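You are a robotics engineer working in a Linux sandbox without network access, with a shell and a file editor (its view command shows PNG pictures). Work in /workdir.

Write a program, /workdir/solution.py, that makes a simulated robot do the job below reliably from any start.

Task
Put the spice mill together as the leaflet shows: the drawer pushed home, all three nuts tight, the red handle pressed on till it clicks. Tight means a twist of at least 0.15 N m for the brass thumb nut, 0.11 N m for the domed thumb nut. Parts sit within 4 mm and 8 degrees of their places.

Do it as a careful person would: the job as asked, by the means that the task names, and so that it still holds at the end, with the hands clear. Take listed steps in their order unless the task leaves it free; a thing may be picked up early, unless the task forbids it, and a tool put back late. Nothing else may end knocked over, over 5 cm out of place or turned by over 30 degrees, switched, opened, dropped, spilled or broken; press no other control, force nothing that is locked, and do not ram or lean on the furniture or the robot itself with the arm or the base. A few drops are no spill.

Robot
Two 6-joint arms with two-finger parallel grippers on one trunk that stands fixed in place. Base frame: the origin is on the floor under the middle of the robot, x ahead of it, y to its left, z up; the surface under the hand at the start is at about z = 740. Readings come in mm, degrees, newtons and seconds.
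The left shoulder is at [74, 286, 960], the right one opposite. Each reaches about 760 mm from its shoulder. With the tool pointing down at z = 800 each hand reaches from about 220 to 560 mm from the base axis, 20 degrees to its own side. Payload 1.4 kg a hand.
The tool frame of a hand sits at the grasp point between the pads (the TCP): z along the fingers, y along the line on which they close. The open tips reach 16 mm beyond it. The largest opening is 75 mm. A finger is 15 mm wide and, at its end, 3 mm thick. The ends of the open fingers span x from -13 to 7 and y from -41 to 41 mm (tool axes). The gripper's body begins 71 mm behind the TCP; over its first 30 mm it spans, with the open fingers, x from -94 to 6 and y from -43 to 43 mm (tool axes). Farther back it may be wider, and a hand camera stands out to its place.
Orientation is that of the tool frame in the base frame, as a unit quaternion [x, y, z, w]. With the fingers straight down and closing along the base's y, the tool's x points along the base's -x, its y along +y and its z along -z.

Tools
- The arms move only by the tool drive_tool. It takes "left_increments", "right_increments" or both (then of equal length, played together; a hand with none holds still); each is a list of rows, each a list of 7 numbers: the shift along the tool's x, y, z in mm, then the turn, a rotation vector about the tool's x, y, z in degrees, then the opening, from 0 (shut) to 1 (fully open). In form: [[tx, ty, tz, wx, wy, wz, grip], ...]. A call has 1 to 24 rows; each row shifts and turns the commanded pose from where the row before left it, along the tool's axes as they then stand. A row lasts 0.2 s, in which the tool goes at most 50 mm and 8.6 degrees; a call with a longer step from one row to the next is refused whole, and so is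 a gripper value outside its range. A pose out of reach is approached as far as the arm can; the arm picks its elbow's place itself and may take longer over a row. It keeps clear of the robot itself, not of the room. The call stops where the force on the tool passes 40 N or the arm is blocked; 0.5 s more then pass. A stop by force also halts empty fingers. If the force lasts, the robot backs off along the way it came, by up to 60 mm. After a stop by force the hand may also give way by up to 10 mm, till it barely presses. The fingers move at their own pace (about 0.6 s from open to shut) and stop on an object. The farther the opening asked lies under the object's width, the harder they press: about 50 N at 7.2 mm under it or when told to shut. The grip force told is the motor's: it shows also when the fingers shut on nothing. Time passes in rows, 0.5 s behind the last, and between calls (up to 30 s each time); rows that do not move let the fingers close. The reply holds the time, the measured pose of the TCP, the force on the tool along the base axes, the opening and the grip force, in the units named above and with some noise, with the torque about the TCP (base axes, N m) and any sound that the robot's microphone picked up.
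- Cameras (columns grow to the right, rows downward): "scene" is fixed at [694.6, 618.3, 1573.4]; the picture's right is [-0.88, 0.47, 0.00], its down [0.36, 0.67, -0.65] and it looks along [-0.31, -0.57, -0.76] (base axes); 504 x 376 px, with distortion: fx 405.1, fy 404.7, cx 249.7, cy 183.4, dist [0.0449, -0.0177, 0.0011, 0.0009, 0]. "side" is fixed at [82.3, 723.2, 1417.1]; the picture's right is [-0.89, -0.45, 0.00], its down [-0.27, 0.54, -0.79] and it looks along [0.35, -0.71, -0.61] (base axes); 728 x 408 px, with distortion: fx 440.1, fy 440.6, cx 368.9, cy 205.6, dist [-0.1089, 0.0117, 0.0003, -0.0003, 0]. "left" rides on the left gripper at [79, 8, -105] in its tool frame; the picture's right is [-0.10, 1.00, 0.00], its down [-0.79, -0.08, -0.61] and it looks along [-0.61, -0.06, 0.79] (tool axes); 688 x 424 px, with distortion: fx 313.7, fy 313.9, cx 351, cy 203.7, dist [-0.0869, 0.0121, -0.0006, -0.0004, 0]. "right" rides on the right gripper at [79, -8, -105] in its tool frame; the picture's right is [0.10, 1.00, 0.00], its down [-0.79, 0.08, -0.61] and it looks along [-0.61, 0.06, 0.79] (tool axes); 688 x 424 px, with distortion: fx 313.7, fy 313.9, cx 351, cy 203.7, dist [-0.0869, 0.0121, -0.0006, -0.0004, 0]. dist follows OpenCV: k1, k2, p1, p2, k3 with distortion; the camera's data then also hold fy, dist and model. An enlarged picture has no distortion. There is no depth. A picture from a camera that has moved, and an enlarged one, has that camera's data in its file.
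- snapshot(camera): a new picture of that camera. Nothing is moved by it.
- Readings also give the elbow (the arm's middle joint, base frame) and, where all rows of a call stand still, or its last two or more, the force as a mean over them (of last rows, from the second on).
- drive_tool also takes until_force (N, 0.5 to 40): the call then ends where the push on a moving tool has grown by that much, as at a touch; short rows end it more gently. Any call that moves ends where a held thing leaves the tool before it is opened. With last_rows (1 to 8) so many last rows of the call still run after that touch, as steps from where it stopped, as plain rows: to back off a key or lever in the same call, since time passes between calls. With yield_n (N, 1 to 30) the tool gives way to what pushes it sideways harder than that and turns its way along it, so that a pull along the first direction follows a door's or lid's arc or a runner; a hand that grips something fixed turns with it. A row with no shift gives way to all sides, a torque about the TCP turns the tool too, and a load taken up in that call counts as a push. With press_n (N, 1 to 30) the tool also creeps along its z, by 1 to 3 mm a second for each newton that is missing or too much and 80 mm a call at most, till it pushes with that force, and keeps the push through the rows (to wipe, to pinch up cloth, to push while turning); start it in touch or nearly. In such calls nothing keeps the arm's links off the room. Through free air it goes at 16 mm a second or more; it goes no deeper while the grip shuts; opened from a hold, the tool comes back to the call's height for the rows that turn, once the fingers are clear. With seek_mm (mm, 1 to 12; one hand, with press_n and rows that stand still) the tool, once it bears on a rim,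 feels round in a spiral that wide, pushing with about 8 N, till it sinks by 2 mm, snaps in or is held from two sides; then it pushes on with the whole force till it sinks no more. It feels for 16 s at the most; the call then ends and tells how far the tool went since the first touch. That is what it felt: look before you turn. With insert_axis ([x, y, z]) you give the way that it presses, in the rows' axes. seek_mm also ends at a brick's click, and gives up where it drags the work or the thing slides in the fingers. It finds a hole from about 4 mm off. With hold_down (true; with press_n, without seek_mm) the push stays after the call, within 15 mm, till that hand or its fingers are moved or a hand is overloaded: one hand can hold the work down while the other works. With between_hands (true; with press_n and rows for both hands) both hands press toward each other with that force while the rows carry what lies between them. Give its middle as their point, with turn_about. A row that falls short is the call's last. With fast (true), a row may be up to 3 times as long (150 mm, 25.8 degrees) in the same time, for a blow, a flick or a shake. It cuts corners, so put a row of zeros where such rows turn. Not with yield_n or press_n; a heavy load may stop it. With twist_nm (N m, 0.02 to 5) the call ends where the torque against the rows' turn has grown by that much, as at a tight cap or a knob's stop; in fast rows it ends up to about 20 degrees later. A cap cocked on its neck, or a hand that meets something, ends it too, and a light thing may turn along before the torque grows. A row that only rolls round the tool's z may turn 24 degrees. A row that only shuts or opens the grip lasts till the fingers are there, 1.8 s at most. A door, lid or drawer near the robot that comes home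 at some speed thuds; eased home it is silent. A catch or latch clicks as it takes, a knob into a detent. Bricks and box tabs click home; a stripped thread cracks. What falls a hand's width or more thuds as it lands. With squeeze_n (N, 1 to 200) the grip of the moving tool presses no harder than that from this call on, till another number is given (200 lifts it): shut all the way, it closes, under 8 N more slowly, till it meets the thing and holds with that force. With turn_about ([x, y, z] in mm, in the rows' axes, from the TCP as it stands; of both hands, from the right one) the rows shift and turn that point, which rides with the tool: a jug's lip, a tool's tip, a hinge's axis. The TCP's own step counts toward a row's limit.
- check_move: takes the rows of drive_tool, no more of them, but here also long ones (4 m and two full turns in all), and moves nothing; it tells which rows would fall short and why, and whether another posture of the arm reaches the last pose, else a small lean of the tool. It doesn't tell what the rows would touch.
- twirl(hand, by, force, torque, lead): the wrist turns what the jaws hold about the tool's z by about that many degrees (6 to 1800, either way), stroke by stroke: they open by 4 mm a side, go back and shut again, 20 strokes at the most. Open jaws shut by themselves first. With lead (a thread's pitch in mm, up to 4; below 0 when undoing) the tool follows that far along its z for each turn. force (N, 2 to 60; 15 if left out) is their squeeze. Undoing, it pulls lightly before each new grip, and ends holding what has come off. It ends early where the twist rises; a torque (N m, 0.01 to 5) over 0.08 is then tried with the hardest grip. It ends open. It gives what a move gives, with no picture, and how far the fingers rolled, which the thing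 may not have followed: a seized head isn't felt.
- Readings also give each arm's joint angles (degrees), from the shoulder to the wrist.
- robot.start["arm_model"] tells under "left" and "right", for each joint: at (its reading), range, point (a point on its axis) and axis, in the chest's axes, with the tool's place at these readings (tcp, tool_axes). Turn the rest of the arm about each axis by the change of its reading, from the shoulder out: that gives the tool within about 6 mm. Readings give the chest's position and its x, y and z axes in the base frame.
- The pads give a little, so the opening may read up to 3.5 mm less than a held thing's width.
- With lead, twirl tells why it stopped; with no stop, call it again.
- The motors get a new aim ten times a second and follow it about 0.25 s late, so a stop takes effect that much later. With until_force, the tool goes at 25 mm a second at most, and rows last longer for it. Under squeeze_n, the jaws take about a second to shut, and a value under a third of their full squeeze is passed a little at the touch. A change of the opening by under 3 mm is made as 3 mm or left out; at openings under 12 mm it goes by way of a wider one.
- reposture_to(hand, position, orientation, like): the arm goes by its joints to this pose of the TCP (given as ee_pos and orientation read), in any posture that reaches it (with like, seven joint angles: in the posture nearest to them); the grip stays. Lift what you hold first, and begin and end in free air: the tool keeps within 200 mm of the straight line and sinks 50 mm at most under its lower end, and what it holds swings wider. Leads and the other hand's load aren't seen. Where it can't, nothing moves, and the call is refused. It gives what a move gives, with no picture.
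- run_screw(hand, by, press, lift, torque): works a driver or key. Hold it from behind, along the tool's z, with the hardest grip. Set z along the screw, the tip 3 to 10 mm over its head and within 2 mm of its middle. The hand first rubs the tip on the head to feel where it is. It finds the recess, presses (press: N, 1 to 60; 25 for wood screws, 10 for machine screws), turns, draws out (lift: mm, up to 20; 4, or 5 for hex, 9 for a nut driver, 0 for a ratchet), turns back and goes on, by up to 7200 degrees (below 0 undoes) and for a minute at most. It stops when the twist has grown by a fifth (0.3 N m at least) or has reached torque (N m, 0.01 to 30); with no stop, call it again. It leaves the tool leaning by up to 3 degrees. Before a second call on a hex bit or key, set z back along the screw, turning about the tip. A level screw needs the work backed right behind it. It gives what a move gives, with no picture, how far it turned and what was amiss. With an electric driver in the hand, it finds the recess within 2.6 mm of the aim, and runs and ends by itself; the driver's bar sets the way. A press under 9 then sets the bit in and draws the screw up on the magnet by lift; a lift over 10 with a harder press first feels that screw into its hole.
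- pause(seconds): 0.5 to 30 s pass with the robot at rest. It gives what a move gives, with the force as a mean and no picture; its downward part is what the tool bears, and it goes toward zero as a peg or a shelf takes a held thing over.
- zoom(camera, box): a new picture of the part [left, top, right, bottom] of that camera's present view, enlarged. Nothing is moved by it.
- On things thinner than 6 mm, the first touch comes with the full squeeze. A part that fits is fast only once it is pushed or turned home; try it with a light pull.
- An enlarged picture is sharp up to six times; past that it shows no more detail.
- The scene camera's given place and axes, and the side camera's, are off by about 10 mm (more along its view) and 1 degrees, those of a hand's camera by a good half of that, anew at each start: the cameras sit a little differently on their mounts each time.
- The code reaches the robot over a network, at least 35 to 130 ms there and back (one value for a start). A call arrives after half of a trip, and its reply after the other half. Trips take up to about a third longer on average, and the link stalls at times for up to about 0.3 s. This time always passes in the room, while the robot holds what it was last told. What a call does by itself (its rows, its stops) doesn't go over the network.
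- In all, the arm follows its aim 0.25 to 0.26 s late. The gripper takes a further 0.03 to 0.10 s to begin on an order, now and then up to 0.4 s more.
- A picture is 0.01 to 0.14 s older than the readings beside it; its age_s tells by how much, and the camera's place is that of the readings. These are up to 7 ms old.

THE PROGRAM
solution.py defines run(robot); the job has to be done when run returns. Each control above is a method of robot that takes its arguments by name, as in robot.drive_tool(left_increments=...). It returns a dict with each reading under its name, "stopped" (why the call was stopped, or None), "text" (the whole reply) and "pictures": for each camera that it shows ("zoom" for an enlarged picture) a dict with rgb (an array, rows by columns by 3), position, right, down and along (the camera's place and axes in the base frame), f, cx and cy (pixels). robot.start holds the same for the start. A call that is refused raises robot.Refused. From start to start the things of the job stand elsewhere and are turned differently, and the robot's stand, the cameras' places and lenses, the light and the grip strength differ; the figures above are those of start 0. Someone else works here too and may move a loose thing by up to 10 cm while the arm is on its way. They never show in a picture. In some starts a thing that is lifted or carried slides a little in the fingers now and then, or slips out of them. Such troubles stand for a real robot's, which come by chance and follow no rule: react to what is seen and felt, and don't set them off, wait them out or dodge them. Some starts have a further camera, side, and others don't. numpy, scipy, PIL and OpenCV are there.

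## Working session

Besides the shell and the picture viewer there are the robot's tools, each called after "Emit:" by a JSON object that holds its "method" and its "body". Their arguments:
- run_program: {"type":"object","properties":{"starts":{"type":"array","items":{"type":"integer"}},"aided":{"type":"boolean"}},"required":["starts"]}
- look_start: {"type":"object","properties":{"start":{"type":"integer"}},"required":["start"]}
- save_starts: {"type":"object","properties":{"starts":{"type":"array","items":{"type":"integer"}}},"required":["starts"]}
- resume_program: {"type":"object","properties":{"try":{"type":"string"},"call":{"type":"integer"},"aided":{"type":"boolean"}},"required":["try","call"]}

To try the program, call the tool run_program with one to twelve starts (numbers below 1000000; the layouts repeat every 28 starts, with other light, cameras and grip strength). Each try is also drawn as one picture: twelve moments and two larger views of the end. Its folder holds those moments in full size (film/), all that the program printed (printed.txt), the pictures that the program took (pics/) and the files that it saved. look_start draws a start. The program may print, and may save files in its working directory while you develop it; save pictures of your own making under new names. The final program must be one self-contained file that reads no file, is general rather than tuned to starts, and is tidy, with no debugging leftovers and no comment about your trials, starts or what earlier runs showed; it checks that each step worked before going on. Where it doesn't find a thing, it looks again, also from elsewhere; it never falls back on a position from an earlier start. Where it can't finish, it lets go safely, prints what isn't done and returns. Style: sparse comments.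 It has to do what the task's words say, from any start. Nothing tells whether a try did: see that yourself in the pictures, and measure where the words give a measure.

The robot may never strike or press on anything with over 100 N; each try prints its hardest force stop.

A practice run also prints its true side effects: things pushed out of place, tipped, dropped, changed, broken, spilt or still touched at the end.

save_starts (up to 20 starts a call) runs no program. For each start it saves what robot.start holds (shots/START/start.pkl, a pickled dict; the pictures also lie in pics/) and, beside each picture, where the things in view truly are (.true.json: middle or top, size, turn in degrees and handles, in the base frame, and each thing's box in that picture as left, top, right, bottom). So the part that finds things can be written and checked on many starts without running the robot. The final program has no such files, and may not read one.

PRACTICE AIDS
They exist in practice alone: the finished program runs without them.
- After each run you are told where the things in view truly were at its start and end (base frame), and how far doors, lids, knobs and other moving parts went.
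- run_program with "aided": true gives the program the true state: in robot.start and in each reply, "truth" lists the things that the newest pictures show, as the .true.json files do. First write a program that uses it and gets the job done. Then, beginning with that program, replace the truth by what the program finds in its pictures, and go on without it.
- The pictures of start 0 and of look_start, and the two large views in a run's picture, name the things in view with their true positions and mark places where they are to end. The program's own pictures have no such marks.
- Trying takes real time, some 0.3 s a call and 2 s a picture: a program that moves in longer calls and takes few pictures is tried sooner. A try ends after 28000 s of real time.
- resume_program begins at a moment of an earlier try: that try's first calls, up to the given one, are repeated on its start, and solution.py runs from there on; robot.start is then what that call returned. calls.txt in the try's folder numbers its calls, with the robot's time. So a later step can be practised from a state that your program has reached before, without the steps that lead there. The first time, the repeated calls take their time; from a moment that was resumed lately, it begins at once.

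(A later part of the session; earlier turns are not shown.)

```bash
cd /workdir
for s in 33 34 39 37; do echo == $s; grep -E 'route drawer|pick drawer|load drawer|slid|mill \[' runs/031_start$s/out.txt | sed -n '/pick drawer/,$p' | head -12 | cut -c1-140; done; for s in 28 31 32 35 36 38 40 41; do echo == $s; grep -E 'pick drawer|slid' runs/031_start$s/out.txt | head -5 | cut -c1-100| tr '\n' ' '; echo; done
```

```text
== 33
[150 296s] pick drawer right 0 off [ 1.02  0.06 -0.16] width 4.4
[153 300s] load drawer [0.59] (array([ 0.36,  0.13, -1.55]), array([-0.27, -0.4 ,  0.16]))
[158 307s] route drawer right 0 1.07 0.96 True [ 408.22 -100.68  753.33] 1.0
[163 314s] pick drawer right 0 off [ 0.55 -0.51  0.98] width 12.4
[164 316s] tight way -2.75 [25.   17.29] slide_drawer < fit_drawer < attempt
[167 323s] load drawer [0.56] (array([ 0.71, -0.09, -0.25]), array([-0.34, -0.24, -0.07]))
[167 323s] mill [0.73] [ 1.35 -0.73 -0.76] [-0.03 -0.23  0.13]
[171 331s] load drawer [0.6] (array([-0.21, -0.1 ,  0.12]), array([-0.03,  0.08,  0.16]))
[171 331s] mill [0.71] [ 0.19  0.04 -0.41] [ 0.02 -0.21 -0.02]
[172 333s] slid [-97.19  -3.85   5.55]
[174 335s] load drawer [0.57] (array([ 0.26,  0.11, -0.16]), array([-0.02, -0.1 , -0.16]))
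[174 335s] mill [0.68] [ 2.21  0.54 -0.1 ] [ 0.04 -0.16  1.1 ]
== 34
[67 133s] pick drawer right 0 off [-0.62 -0.27 -3.43] width 12.2
[70 139s] load drawer [0.67] (array([0.22, 0.04, 0.21]), array([-0.05,  0.6 , -0.23]))
[70 139s] mill [0.74] [ 1.22  0.86 -0.72] [-0.17 -0.13  0.04]
[74 147s] load drawer [0.65] (array([-0.08,  0.03, -0.1 ]), array([-0.47,  0.07,  0.03]))
[74 147s] mill [0.7] [ 0.12  0.41 -1.14] [-0.18  0.07  0.09]
[78 157s] slid [-114.98    4.42   13.04]
[80 159s] load drawer [0.68] (array([ 0.1 , -0.01, -0.13]), array([-0.3 ,  0.06,  0.04]))
[80 159s] mill [0.73] [-0.58 -1.72 -1.39] [-0.23 -0.18 -0.05]
[84 166s] load drawer [0.66] (array([-0.04,  0.02,  0.01]), array([-0.01,  0.04, -0.01]))
[84 166s] mill [0.68] [ 0.53 -0.62 -1.52] [-0.3  -0.27 -0.01]
[88 176s] slid [-110.24    6.73   13.08]
[90 178s] load drawer [0.68] (array([ 0.08, -0.03, -0.05]), array([ 0.02,  0.03, -0.  ]))
== 39
[268 487s] pick drawer right 10 off [-1.45  0.85 -2.79] width 12.2
[269 489s] tight way -3.04 [25.   16.62] slide_drawer < fit_drawer < attempt
[272 496s] load drawer [0.61] (array([ 1.74, -0.37, -0.06]), array([-0.44, -0.13, -0.34]))
[272 496s] mill [0.66] [1.53 0.18 0.11] [-0.01 -0.16  0.87]
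[276 504s] load drawer [0.61] (array([ 0.03, -0.01, -0.1 ]), array([-0.21,  0.01, -0.04]))
[276 504s] mill [0.69] [-0.02  0.39 -0.11] [-0.04 -0.12 -0.28]
[280 514s] slid [-97.04  -1.25   5.57]
[282 516s] load drawer [0.62] (array([ 0.18,  0.04, -0.17]), array([-0.26, -0.02, -0.12]))
[282 516s] mill [0.65] [2.71 0.39 0.25] [-0.07 -0.12 -0.63]
[284 519s] load drawer [0.62] (array([-0.15, -0.03,  0.14]), array([ 0.02, -0.  ,  0.11]))
[284 519s] mill [0.72] [ 0.88 -0.86 -0.25] [ 0.   -0.16 -0.27]
[286 524s] slid [-96.52  -0.82   4.64]
== 37
[69 129s] pick drawer right 0 off [-0.33 -0.09 -0.11] width 12.4
[70 131s] tight way -2.34 [25.   17.86] slide_drawer < fit_drawer < attempt
[73 139s] load drawer [0.7] (array([ 0.06, -0.33,  0.9 ]), array([-0.23,  0.23, -0.02]))
[73 139s] mill [0.73] [ 1.12 -0.28 -0.7 ] [-0.16 -0.04 -0.36]
[77 147s] load drawer [0.68] (array([-0.03,  0.  ,  0.  ]), array([-0.12,  0.04, -0.  ]))
[77 147s] mill [0.69] [ 0.48 -0.71 -0.23] [-0.06 -0.11  0.06]
[79 151s] slid [-97.35  -3.44   5.87]
[81 153s] load drawer [0.7] (array([ 0.03, -0.02,  0.07]), array([-0.09,  0.04,  0.03]))
[81 153s] mill [0.72] [ 1.62  0.23 -0.41] [-0.17 -0.05  0.3 ]
[85 161s] load drawer [0.69] (array([-0.04,  0.02, -0.04]), array([-0.1 ,  0.02, -0.02]))
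[85 161s] mill [0.73] [ 0.74 -1.22 -0.6 ] [-0.16 -0.02 -0.13]
[89 171s] slid [-97.42  -2.93   5.38]
== 28
[105 209s] pick drawer right 0 off [ 0.33 -0.36  0.57] width 4.4 [121 236s] pick drawer right 0 off [ 0.84 -1.02  0.54] width 12.5 [127 247s] slid [-95.55  -5.08   5.36] [133 256s] slid [-92.35  -2.07   4.46] [134 259s] slid [-41.6   -2.27   2.7 ] 
== 31
[182 337s] pick drawer right 0 off [ 0.36 -0.18  0.21] width 12.4 [183 339s] tight way -2.67 [25.   17.18] slide_drawer < fit_drawer < attempt [192 359s] slid [-97.22  -5.38   5.21] [198 368s] slid [-97.09  -4.39   5.46] [207 386s] slid [-87.34  -0.9    3.15] 
== 32
[120 247s] pick drawer right 0 off [-0.42 -1.29  0.11] width 12.2 [132 274s] slid [-94.9   -2.31   5.99] [141 291s] slid [-87.16  -0.94   4.02] [142 294s] slid [-39.92   0.26   2.75] [143 295s] slid [-37.51   0.82   0.57] 
== 35
[49 99s] TROUBLE Trouble('the second brass nut is not where it was') inspect:1405 < pick:1503 < fetc [113 213s] pick drawer right 0 off [ 0.1  -0.59  0.77] width 12.4 [124 237s] slid [-100.5    -2.98    5.96] [134 257s] slid [-98.92  -3.03   5.69] [141 269s] slid [-88.69  -0.69   3.62] 
== 36
[105 213s] pick drawer right 0 off [ 0.03 -0.71 -0.48] width 12.2 [106 215s] tight way -2.32 [25.   17.93] slide_drawer < fit_drawer < attempt [115 236s] slid [-88.53  -1.34   4.71] [116 238s] slid [-38.84  -0.51   2.39] [117 239s] slid [-37.3   -0.3    0.88] 
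== 38
[94 177s] pick drawer right 0 off [ 0.18 -0.92 -0.31] width 12.4 [103 197s] slid [-88.31   1.07   3.25] [104 200s] slid [-51.3    1.04   3.58] [111 213s] slid [-86.79   0.97   3.48] [112 216s] slid [-39.61   0.98   2.56] 
== 40
[107 220s] pick drawer right -10 off [-0.28 -0.47  0.59] width 12.2 [118 248s] slid [-95.89  -3.62   5.98] [127 265s] slid [-95.29  -4.64   4.77] [134 276s] slid [-96.26  -5.49   6.57] [135 278s] TROUBLE Trouble('the drawer jams') slide_drawer:1967 < fit_drawer:2008 < attempt:2103 
== 41
[104 227s] pick drawer right 0 off [ 0.56 -0.38 -0.33] width 4.3 [119 252s] pick drawer right 0 off [0.95 0.27 0.01] width 12.3 [125 261s] slid [-98.18  -2.79   6.23] [133 276s] slid [-97.22  -4.95   5.2 ] [138 283s] slid [-96.23  -4.37   5.53] 
```

```bash
cd /workdir; wc -l src/*.py; ls runs | tail -20; nproc; free -g
```

```text
   410 src/a_core.py
   113 src/b_calib.py
   173 src/c_fit.py
   156 src/d_shapes.py
   228 src/e_bench.py
   206 src/f_find.py
   194 src/f_sight.py
   157 src/g_handle.py
   488 src/h_job.py
  2125 total
028_start4
028_start5
028_start6
028_start7
028_start8
028_start9
029_start1
030_start1
031_start28
031_start31
031_start32
031_start33
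031_start34
031_start35
031_start36
031_start37
031_start38
031_start39
031_start40
031_start41
2
               total        used        free      shared  buff/cache   available
Mem:               3           0           3           0           0           3
Swap:              0           0           0
```

```bash
cd /workdir; cat src/h_job.py
```

```text
# ---------------------------------------------------------------- turning nuts

PROBE = 10.0
THREAD = 2200.0  # degrees that run a nut down


class Strokes:
    """A hand's way of turning a nut: its grip and the yaws between which it goes to and fro."""

    def __init__(self, bench, hand, point, grip, high, span):
        self.bench, self.hand, self.point, self.grip, self.high, self.span = bench, hand, point, grip, high, span
        self.opened = (grip.width + 11) / 75

    def tool(self, turned):
        return standing(apply(self.bench.body.pose, self.point), self.high - turned) @ self.grip.pose

    @property
    def turned(self):
        return wrap(self.high + 90 - heading(self.hand.pose[:3, 1]) - 150) + 150

    @property
    def lag(self):
        return (self.hand.kin.inverse(self.hand.reading) - self.hand.goal)[5]

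    @property
    def torque(self):
        return self.hand.reply[self.hand.name + '_ft_torque'][2]

    def arc(self, start, end, step=8.2):
        return [self.hand.reach(self.tool(turned)) for turned in np.linspace(start, end, int(abs(end - start) / step) + 2)[1:]]

    def take(self):
        if not self.hand.pinch(self.grip.width):
            raise Trouble('the fingers missed a nut')

    def probe(self):
        """Takes hold and turns a little. Tells the twist (N m) that holds the wrist back."""
        self.take()
        slack = self.lag
        self.hand.drive(self.arc(0, PROBE, 5) + self.arc(PROBE, PROBE))
        return (slack - self.lag) / SOFTNESS[5] / np.cos(np.radians(self.grip.lean))

    def release(self, then=()):
        path = self.arc(self.turned, self.turned) * 3 + list(then)
        self.hand.drive(path, grips=[self.opened] * len(path), fast=True)

    def back(self):
        self.release(self.arc(self.turned, 0, 19) + self.arc(0, 0) * 2)


class Fitter(Handler):
    """Does up the nuts and the handle."""

    def strokes(self, part, point, hands, leans, enough, bias):
        """The way of turning a nut that has most room. Each degree of lean counts as so many of stroke."""
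        cloud, best = self.cloud(part, *(self.parts[name] for name in ('spindle', 'crank') if not any(point[:2]))), (-np.inf, None)
        yaws = range(-180, 400, 4)
        for grip, hand in itertools.product(part.grips[:len(LEANS + SIDEWAYS)], hands):
            rooms = []
            for yaw in yaws if grip.lean in leans and enough + 3 - bias * abs(grip.lean) > best[0] else ():
                tool = standing(apply(self.body.pose, point), yaw) @ grip.pose
                room = min(hand.slack(tool), hand.slack(moved(tool, 25 * UP))) + 3
                room = min(room, self.gap(tool, cloud, grip.width - 2, grip.width + 11)) if room > 6 else 0
                rooms = (rooms + [room])[-enough // 4 - 1:] if room > 6 else []
                span = 4 * len(rooms) - 4
                if span > 24 and (merit := span + np.mean(rooms) / 8 - bias * abs(grip.lean)) > best[0]:
                    best = (merit, Strokes(self, hand, point, grip, yaw, span))
        if best[1] is None:
            raise Trouble('there is no room to turn the %s' % part.name)
        note('strokes', best[1].hand.name, best[1].grip.lean, best[1].high, best[1].span)
        return best[1]

    def straddle(self, strokes):
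        """Brings the open fingers to both sides of a nut."""
        hand = strokes.hand
        hand.grip = strokes.opened
        self.travel(hand, moved(strokes.tool(0), 25 * UP))
        self.sight_mill(hand.look(apply(self.body.pose, [strokes.point]), 60))
        hand.line(strokes.tool(0), 8)
        hand.settle(strokes.tool(0), 1.2, 1, 2.5)

    def tighten_brass(self, name):
        """Turns a brass nut, stroke by stroke, until the wrist feels that it is tight."""
        part = self.parts[name]
        seat = frame((*part.seat[:2, 3], 82.5))
        strokes = self.strokes(part, seat[:3, 3], self.hands, LEANS[:6], 220, 3)
        hand, turned = strokes.hand, 0.0
        self.use(hand)
        self.straddle(strokes)
        for count in itertools.count(1):
            twist = strokes.probe()
            note('stroke', count, turned, twist, strokes.torque)
            if twist > 0.2:
                break
            if twist < 0.07:
                hand.drive(strokes.arc(PROBE, strokes.span), twist_nm=0.17)
            turned += strokes.turned
            strokes.back()
            if turned > THREAD + 800 or count > 90:
                raise Trouble('the %s does not come tight' % name)
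            if count % 4 == 0:
                self.sight_mill(hand.look(self.body.corners(self.body.pose)), 2.5)
                hand.line(strokes.tool(0))
        strokes.release()
        hand.rise(30)
        part.seat = seat
        if self.measure(part, seat, 7 * UP, hand) > 2.2:
            raise Trouble('the %s has not gone down its thread' % name)

    def run_down_dome(self):
        """Runs the domed nut down. The hand bears on it, so that the spindle does not turn along."""
        part, seat = self.parts['domed nut'], shift(z=163.3)
        left = THREAD if part.seat[2, 3] > 168 else 360 * self.measure(part, seat, 7 * UP)
        if left == np.inf:
            raise Trouble('the domed nut does not show on the spindle')
        strokes = self.strokes(part, (0, 0, 165.5), self.hands, LEANS[:6], 220, 3)
        hand, part.seat = strokes.hand, shift(z=166)
        self.use(hand)
        self.straddle(strokes)
        for count in itertools.count(1):
            strokes.take()
            hand.press(10, part.middle)
            hand.drive(strokes.arc(0, np.clip(left, PROBE, strokes.span)))
            left -= max(strokes.turned, PROBE)
            note('stroke', count, left, strokes.torque)
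            hand.press(0)
            if left < PROBE:
                break
            strokes.back()
            if count % 4 == 0:
                self.sight_mill(hand.look(self.body.corners(self.body.pose)), 2.5)
                hand.line(strokes.tool(0))
        strokes.release()
        hand.rise(30)
        if self.measure(part, seat, 7 * UP, hand) > 2.2:
            raise Trouble('the domed nut has not gone down its thread')
        part.seat = seat

    def view_crank(self, hand=None):
        crank = self.parts['crank']
        points = apply(crank.pose, crank.cloud)
        self.sight_crank(hand.look(points, 50) if hand else self.views_of(points, 1, 200, crank, pad=60)[0])

    def hold_crank(self, hand, force):
        """Takes the crank by the end of its arm, brings it round to its place and bears down on it, so that it binds the spindle."""
        crank = self.parts['crank']
        ends = grips((85, 0, 3), 13.4, -20, 8, (180,), (34, 42, 50)) + grips((85, 0, 3), 13.4, -20, 8, (0,), (-50, -60))
        takes, puts = (self.options(crank, [pose], 25 * UP, grips=ends) for pose in (crank.pose, self.body.pose @ DROOPING))
        take = cheapest({key: option for key, option in takes.items() if option.hand is hand}, puts)[1]
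        if take is None:
            raise Trouble('the end of the crank is out of reach')
        note('hold', take.grip.lean, take.cost)
        self.use(hand)
        hand.grip = 34 / 75
        self.travel(hand, moved(take.tool, 30 * UP))
        self.view_crank(hand)
        hand.line(crank.pose @ take.grip.pose, 8)
        hand.settle(crank.pose @ take.grip.pose, 1.5, 1, 2.5)
        if not hand.pinch(take.grip.width):
            raise Trouble('the fingers missed the crank')
        hand.drive([hand.reach(blend(crank.pose, self.body.pose @ DROOPING, t) @ take.grip.pose) for t in np.linspace(0, 1, 8)])
        crank.pose, crank.seat = self.body.pose @ DROOPING, DROOPING
        hand.press(force, apply(crank.pose, (85, 0, 3)))
        note('held', hand.width, (hand.pose - crank.pose @ take.grip.pose)[:3, 3], hand.force)
        self.blocked = np.vstack([apply(hand.pose, surface_points(block(*box.T), 8)) for box in HOUSINGS] + [surface_points(gripper(13).at(hand.pose))])

    def tighten_dome(self):
        """The right hand binds the spindle with the crank while the left one turns the nut until the twist stops it."""
        part, (left, right) = self.parts['domed nut'], self.hands
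        self.view_crank()
        self.hold_crank(right, 22)
        strokes = self.strokes(part, (0, 0, 164.8), [left], (42, 50, 60), 60, 0.01)
        self.straddle(strokes)
        firm = 0
        for count in range(18):
            right.press(22 + count // 2)
            strokes.take()
            left.drive(strokes.arc(0, strokes.span, 6), twist_nm=0.17)
            firm = firm + 1 if left.reply['stopped'] else 0
            note('stroke', firm, strokes.turned, right.force)
            strokes.back()
            TELL(self, left) if firm == 3 else 0
            if firm == 3:
                break
        left.rise(25)
        self.blocked = NOTHING
        self.park(left)
        right.press(0)
        self.let_go(right, 34, 30)
        if firm < 3:
            raise Trouble('the domed nut does not come tight')

    def take_handle(self):
        """Takes hold of the handle where it sits on the crank. Returns the way in which it is held."""
        handle = self.parts['handle']
        option = min(self.options(handle, [handle.pose], 30 * UP).values(), key=score, default=None)
        if option is None:
            raise Trouble('the handle is out of reach')
        hand, grip = option.hand, option.grip
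        self.use(hand)
        hand.grip = (grip.width + 12) / 75
        self.travel(hand, moved(option.tool, 30 * UP))
        self.view_crank(hand)
        tool = spun(handle.pose, option.pose) @ grip.pose
        hand.line(tool, 8)
        hand.settle(tool, 1.2, 1, 2.5)
        if not hand.pinch(grip.width):
            raise Trouble('the fingers missed the handle')
        return option

    def swing_crank(self, option):
        """Brings the crank round to its place by the handle, leading it by as much as it lags, and lets go."""
        handle, crank, hand = self.parts['handle'], self.parts['crank'], option.hand
        for share in np.linspace(0, 1, int(angle(crank.seat[:3, 0], DROOPING[:3, 0]) / 15) + 2)[1:]:
            tool = spun(self.body.pose @ blend(crank.seat, DROOPING, share) @ HANDLE, option.pose) @ option.grip.pose
            hand.line(tool, 4)
        lead, across = 0.0, self.body.pose[:3, 0]
        for _ in range(10):
            lag = (tool - hand.pose)[:3, 3] @ across
            note('lag', lag, lead, (tool - hand.pose)[:3, 3], hand.force)
            if abs(lag) < 1.3 or abs(lead) > 35:
                break
            lead += np.clip(lag + 1.5 * np.sign(lag), -8, 8)
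            hand.line(moved(tool, lead * across), 3)
        note('swung', (hand.pose - tool)[:3, 3], hand.force)
        crank.seat, handle.seat = DROOPING, DROOPING @ HANDLE
        self.set_mill(self.body.pose)
        self.let_go(hand, option.grip.width + 12, 35)

    def press_handle(self):
        """Presses the handle down its pin until it clicks."""
        handle, option = self.parts['handle'], self.take_handle()
        hand = option.hand
        hand.heard = ''
        for force in range(9, 37, 3):
            hand.press(force, handle.middle)
            note('press', option.grip.lean, force, hand.pose[:3, 3], hand.force)
            if 'snap' in hand.heard or 'click' in hand.heard:
                hand.press(0)
                self.swing_crank(option)
                return
        raise Trouble('the handle does not click')

    def set_crank(self):
        """Sees to it that the crank points the way that the leaflet shows."""
        crank = self.parts['crank']
        for allowed in (1.7, 1.7, 2.5, 5):
            self.view_crank()
            if abs(heading(crank.seat[:3, 0]) + 90) < allowed:
                return
            self.swing_crank(self.take_handle())
        raise Trouble('the crank does not stay in its place')


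# ---------------------------------------------------------------- the job

class Assembler(Fitter):
    """Follows the leaflet."""

    def sweep(self, place):
        """Points that the drawer and the mill pass over on their way to a place, and those needed round it."""
        def patch(pose, x, y):
            return apply(pose, [(a, b, 20) for a in np.linspace(*x, 24) for b in np.linspace(-y, y, 24)])

        start = self.body.pose
        return np.vstack([patch(start, (-215 if self.parts['drawer'].seat is None else -80, -60), 58), patch(place, (-110, 103), 102),
                          *(patch(blend(start, place, t), (-80, 68), 68) for t in np.linspace(0, 1, 6))])

    def in_the_way(self, parts, sweep):
        way = cKDTree(sweep[:, :2])
        return [part for part in parts if way.query(apply(part.pose, part.cloud)[:, :2])[0].min() < 10]

    def strays(self):
        return [part for part in self.placed() if part.spin and part.seat is None and all(
            norm((home - part.pose)[:2, 3]) > 8 for home in self.homes(part))]

    def choose_place(self):
        """A place between the boards where the hands can work on the mill from straight above."""
        start, best, yaw = self.body.pose, (np.inf, self.body.pose), heading(self.body.pose[:3, 0])
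        left, right = (hand.kin.base[:2] for hand in self.hands)
        hemmed = [part for part in self.strays() if norm(part.middle - start[:3, 3]) < 190 and self.ease(part) > 4]
        for x, y in itertools.product(range(-130, 61, 10), range(-70, 71, 10)):
            pose = standing(self.centre + (x, y, 0), yaw - np.clip(yaw, -22, 22))
            corners = apply(pose, list(itertools.product((-72, 80), (-80, 80), (0,))))
            if (self.floor(corners) == TABLE).all() and corners[:, 0].min() > self.centre[0] - 200:
                at = pose[:2, 3]
                cost = 4 * max(norm(at - right) - 375, 0) + max(norm(at - left) - 470, 0) + 0.3 * norm(at - start[:2, 3])
                if cost < best[0]:
                    cost += 120 * len(self.in_the_way(hemmed, self.sweep(pose)))
                    best = min(best, (cost, pose), key=score)
        return best[1]

    def make_room(self):
        """Chooses a place for the mill and moves aside the parts that lie in its way or in the drawer's."""
        place = self.choose_place()
        self.reserved = self.sweep(place)
        for _ in range(10):
            ease = {part: self.ease(part) for part in self.in_the_way(self.strays(), self.reserved)}
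            note('place', place[:3, 3], self.body.pose[:3, 3], 'in the way', {p.name: round(e, 1) for p, e in ease.items()})
            if min(ease.values(), default=np.inf) == np.inf:
                break
            self.fetch(min(ease, key=ease.get), None)
        return place

    def slide_drawer(self):
        """Slides the drawer in as far as the fingers on its wall allow."""
        drawer = self.parts['drawer']
        self.find(drawer)
        self.make_room()
        goal = self.fetch(drawer, self.options(drawer, [self.body.pose @ shift(-38, 0, 2) @ DRAWER], self.body.pose[:3, 0] * -85))
        hand, like = goal.hand, goal.tool
        self.travel(hand, self.aim_at(hand, DRAWER, like, (-124, 0, 6)))
        for _ in range(3):
            for first in (True, False):
                hand.settle(self.line_up(hand, DRAWER, like, (-116, 0, 5), first))
            for x, z in ((-84, 4.5), (-38, 3), (-38, -1.5)):
                hand.line(self.aim_at(hand, DRAWER, like, (x, 0, z)), 6)
                note('slid', self.off_seat(hand, DRAWER))
                if self.off_seat(hand, DRAWER)[0] < x - 9:
                    hand.line(self.aim_at(hand, DRAWER, like, (-124, 0, 5)), 8)
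                    break
            else:
                self.keep(hand)
                drawer.seat = shift(self.off_seat(hand, DRAWER)[0]) @ DRAWER
                self.let_go(hand, hand.width + 8, 60)
                self.set_mill(self.body.pose)
                return
        raise Trouble('the drawer jams')

    def sight_drawer(self, hand=None):
        """Looks how far the drawer stands out, and returns that."""
        drawer = self.parts['drawer']
        out = self.measure(drawer, DRAWER, np.array([-45.0, 0, 0]), hand)
        if out == np.inf:
            drawer.seat = None
            self.lose(drawer, drawer.middle)
            raise Trouble('the drawer does not show in the mill')
        drawer.seat = shift(-out) @ DRAWER
        self.set_mill(self.body.pose)
        return out

    def push_drawer(self):
        """Pushes the drawer home by its knob, with shut fingers, unless it is there already."""
        drawer = self.parts['drawer']
        knob = Part('knob', [lathe([(0, 0), (1, 0), (0, 0.1)], sides=3)], BRASS, 0, grips((0, 0, 0), 0, -99, 6, (90, 270)), spin=False)
        out = self.sight_drawer()
        for beyond in (12, 18, 24):
            if out < 2:
                return
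            drawer.pose = self.body.pose @ DRAWER
            option = min(self.options(knob, [self.body.pose @ shift(-108, 0, 24)], self.body.pose[:3, 0] * -out).values(), key=score, default=None)
            self.set_mill(self.body.pose)
            if option is None:
                raise Trouble('the drawer\'s knob is out of reach')
            hand, option.hand.grip = option.hand, 0
            self.use(hand)
            self.travel(hand, moved(option.tool, self.body.pose[:3, 0] * -out))
            for x in (2, 12 + beyond, -3):
                hand.line(moved(option.tool, self.body.pose[:3, 0] * x), 5)
            drawer.seat = DRAWER
            hand.rise(70)
            hand.fingers(75)
            out = self.sight_drawer(hand)
        if out >= 2:
            raise Trouble('the drawer stands out')

    def fit_drawer(self):
        if self.parts['drawer'].seat is None:
            self.slide_drawer()
        self.push_drawer()

    def draw_mill(self):
        """Draws the mill over the table to where the hands reach its top."""
        for _ in range(4):
            place, start = self.make_room(), self.body.pose
            if norm((place - start)[:3, 3]) < 15 and angle(place[:3, 0], start[:3, 0]) < 8:
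                break
            self.set_mill(place)
            puts = self.options(self.body, [place])
            self.set_mill(start)
            take = cheapest(self.options(self.body, [start]), puts)[1]
            if take is None:
                raise Trouble('no grip can move the mill')
            if self.pick(self.body, take, 0):
                hand = take.hand
                try:
                    hand.line(place @ inv(hand.load), 10)
                finally:
                    self.set_mill(level(hand.pose @ hand.load, TABLE))
                self.let_go(hand, hand.width + 10, 70)
                self.sight_mill(hand.look(self.body.corners(self.body.pose)))
                if norm((place - self.body.pose)[:3, 3]) < 30 and angle(place[:3, 0], self.body.pose[:3, 0]) < 12:
                    break
        self.reserved = NOTHING

    def stack(self, name, seats, entry, stages=(0,)):
        """Lowers a part onto one of its seats. It meets the mill at the entry height, and again above each stage."""
        part, hand = self.parts[name], None
        if part.seat is None:
            self.find(part)
            goals = self.options(part, [self.body.pose @ shift(z=stages[-1]) @ seat for seat in seats], (entry + 14 - stages[-1]) * UP)
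            goal = self.fetch(part, goals, max(HOVER, entry + 8) if norm((part.pose - self.body.pose @ seats[0])[:2, 3]) < 6 else HOVER)
            hand, seat = goal.hand, min(seats, key=lambda seat: norm(rotvec(inv(self.body.pose @ seat) @ goal.pose)))
            self.travel(hand, self.aim_at(hand, seat, goal.tool, (entry + 14) * UP))
            for _ in range(3):
                self.approach(hand, seat, goal.tool, entry)
                if all(self.sink(hand, seat, goal.tool, height) for height in (entry - 7, *stages) if height >= stages[-1]):
                    break
                hand.line(self.aim_at(hand, seat, goal.tool, (entry + 10) * UP), 6)
            else:
                raise Trouble('the %s does not go down' % name)
            self.keep(hand)
            part.pose, part.seat = self.body.pose @ seat, seat
            self.let_go(hand, hand.width + 10, 30)
        if name == 'handle':
            self.view_crank(hand)
        off = self.measure(part, part.seat, entry * UP, hand)
        if off > 3:
            pose, part.seat = part.pose, None
            if off == np.inf:
                self.lose(part, pose[:3, 3])
            else:
                part.pose = moved(pose, off * UP)
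            raise Trouble('the %s is not on its seat' % name)

    def put_on_handle(self):
        self.view_crank()
        self.stack('handle', [self.parts['crank'].seat @ HANDLE @ shift(z=3.6)], 15, (1,))

    def finish(self):
        self.fit_drawer()
        for hand in self.hands:
            self.park(hand)

    def steps(self):
        washers = list(zip(('first washer', 'second washer'), STUDS))
        nuts = list(zip(('first brass nut', 'second brass nut'), STUDS))
        return [('find the parts', self.survey),
                ('put the drawer in', self.fit_drawer),
                ('draw the mill within reach', self.draw_mill),
                ('put the ring burr in', self.stack, 'ring burr', [shift(z=60)], 16),
                ('put the spindle in', self.stack, 'spindle', [shift(z=52)], 35, (12, 0)),
                ('put the hopper on', self.stack, 'hopper', [shift(z=76) @ turn(z=yaw) for yaw in (-45, 135)], 65, (30, 17, 0)),
                *(('put the %s on' % name, self.stack, name, [stud @ shift(z=79.5)], 20.7, (5,)) for name, stud in washers),
                *(step for name, stud in nuts for step in (('put the %s on' % name, self.stack, name, [stud @ shift(z=89)], 11.2),
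                                                           ('tighten the ' + name, self.tighten_brass, name))),
                ('put the spacer on', self.stack, 'spacer', [shift(z=126)], 49.6, (25, 0)),
                ('put the wheel on', self.stack, 'wheel', [shift(z=138)], 37.6, (15, 0)),
                ('put the crank on', self.stack, 'crank', [CRANK], 28.6, (10, 0)),
                ('put the domed nut on', self.stack, 'domed nut', [shift(z=169)], 6.6),
                ('run the domed nut down', self.run_down_dome),
                ('tighten the domed nut', self.tighten_dome),
                ('put the handle on', self.put_on_handle),
                ('press the handle home', self.press_handle),
                ('turn the crank to its place', self.set_crank),
                ('check the drawer and clear the hands', self.finish)]

    def attempt(self, step, arguments, tries):
        """Does a step, recovering from troubles on the way. Tells whether it is done."""
        for count in range(tries):
            try:
                if count:
                    self.recover()
                step(*arguments)
                return True
            except self.troubles as trouble:
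                print('Trouble:', trouble)
                note('TROUBLE', repr(trouble), WHERE())
        return False

    def work(self, first=0):
        steps = self.steps()
        for number, (name, step, *arguments) in list(enumerate(steps))[first:]:
            note('===== step', number, name)
            if not self.attempt(step, arguments, 7):
                self.attempt(self.recover, (), 2)
                for hand in self.hands:
                    self.attempt(self.park, (hand,), 1)
                print('Not done:', '; '.join(step[0] for step in steps[number:]))
                return
            dump(self, number)
        print('The mill is put together.')


def run(robot):
    Assembler(robot).work()
```

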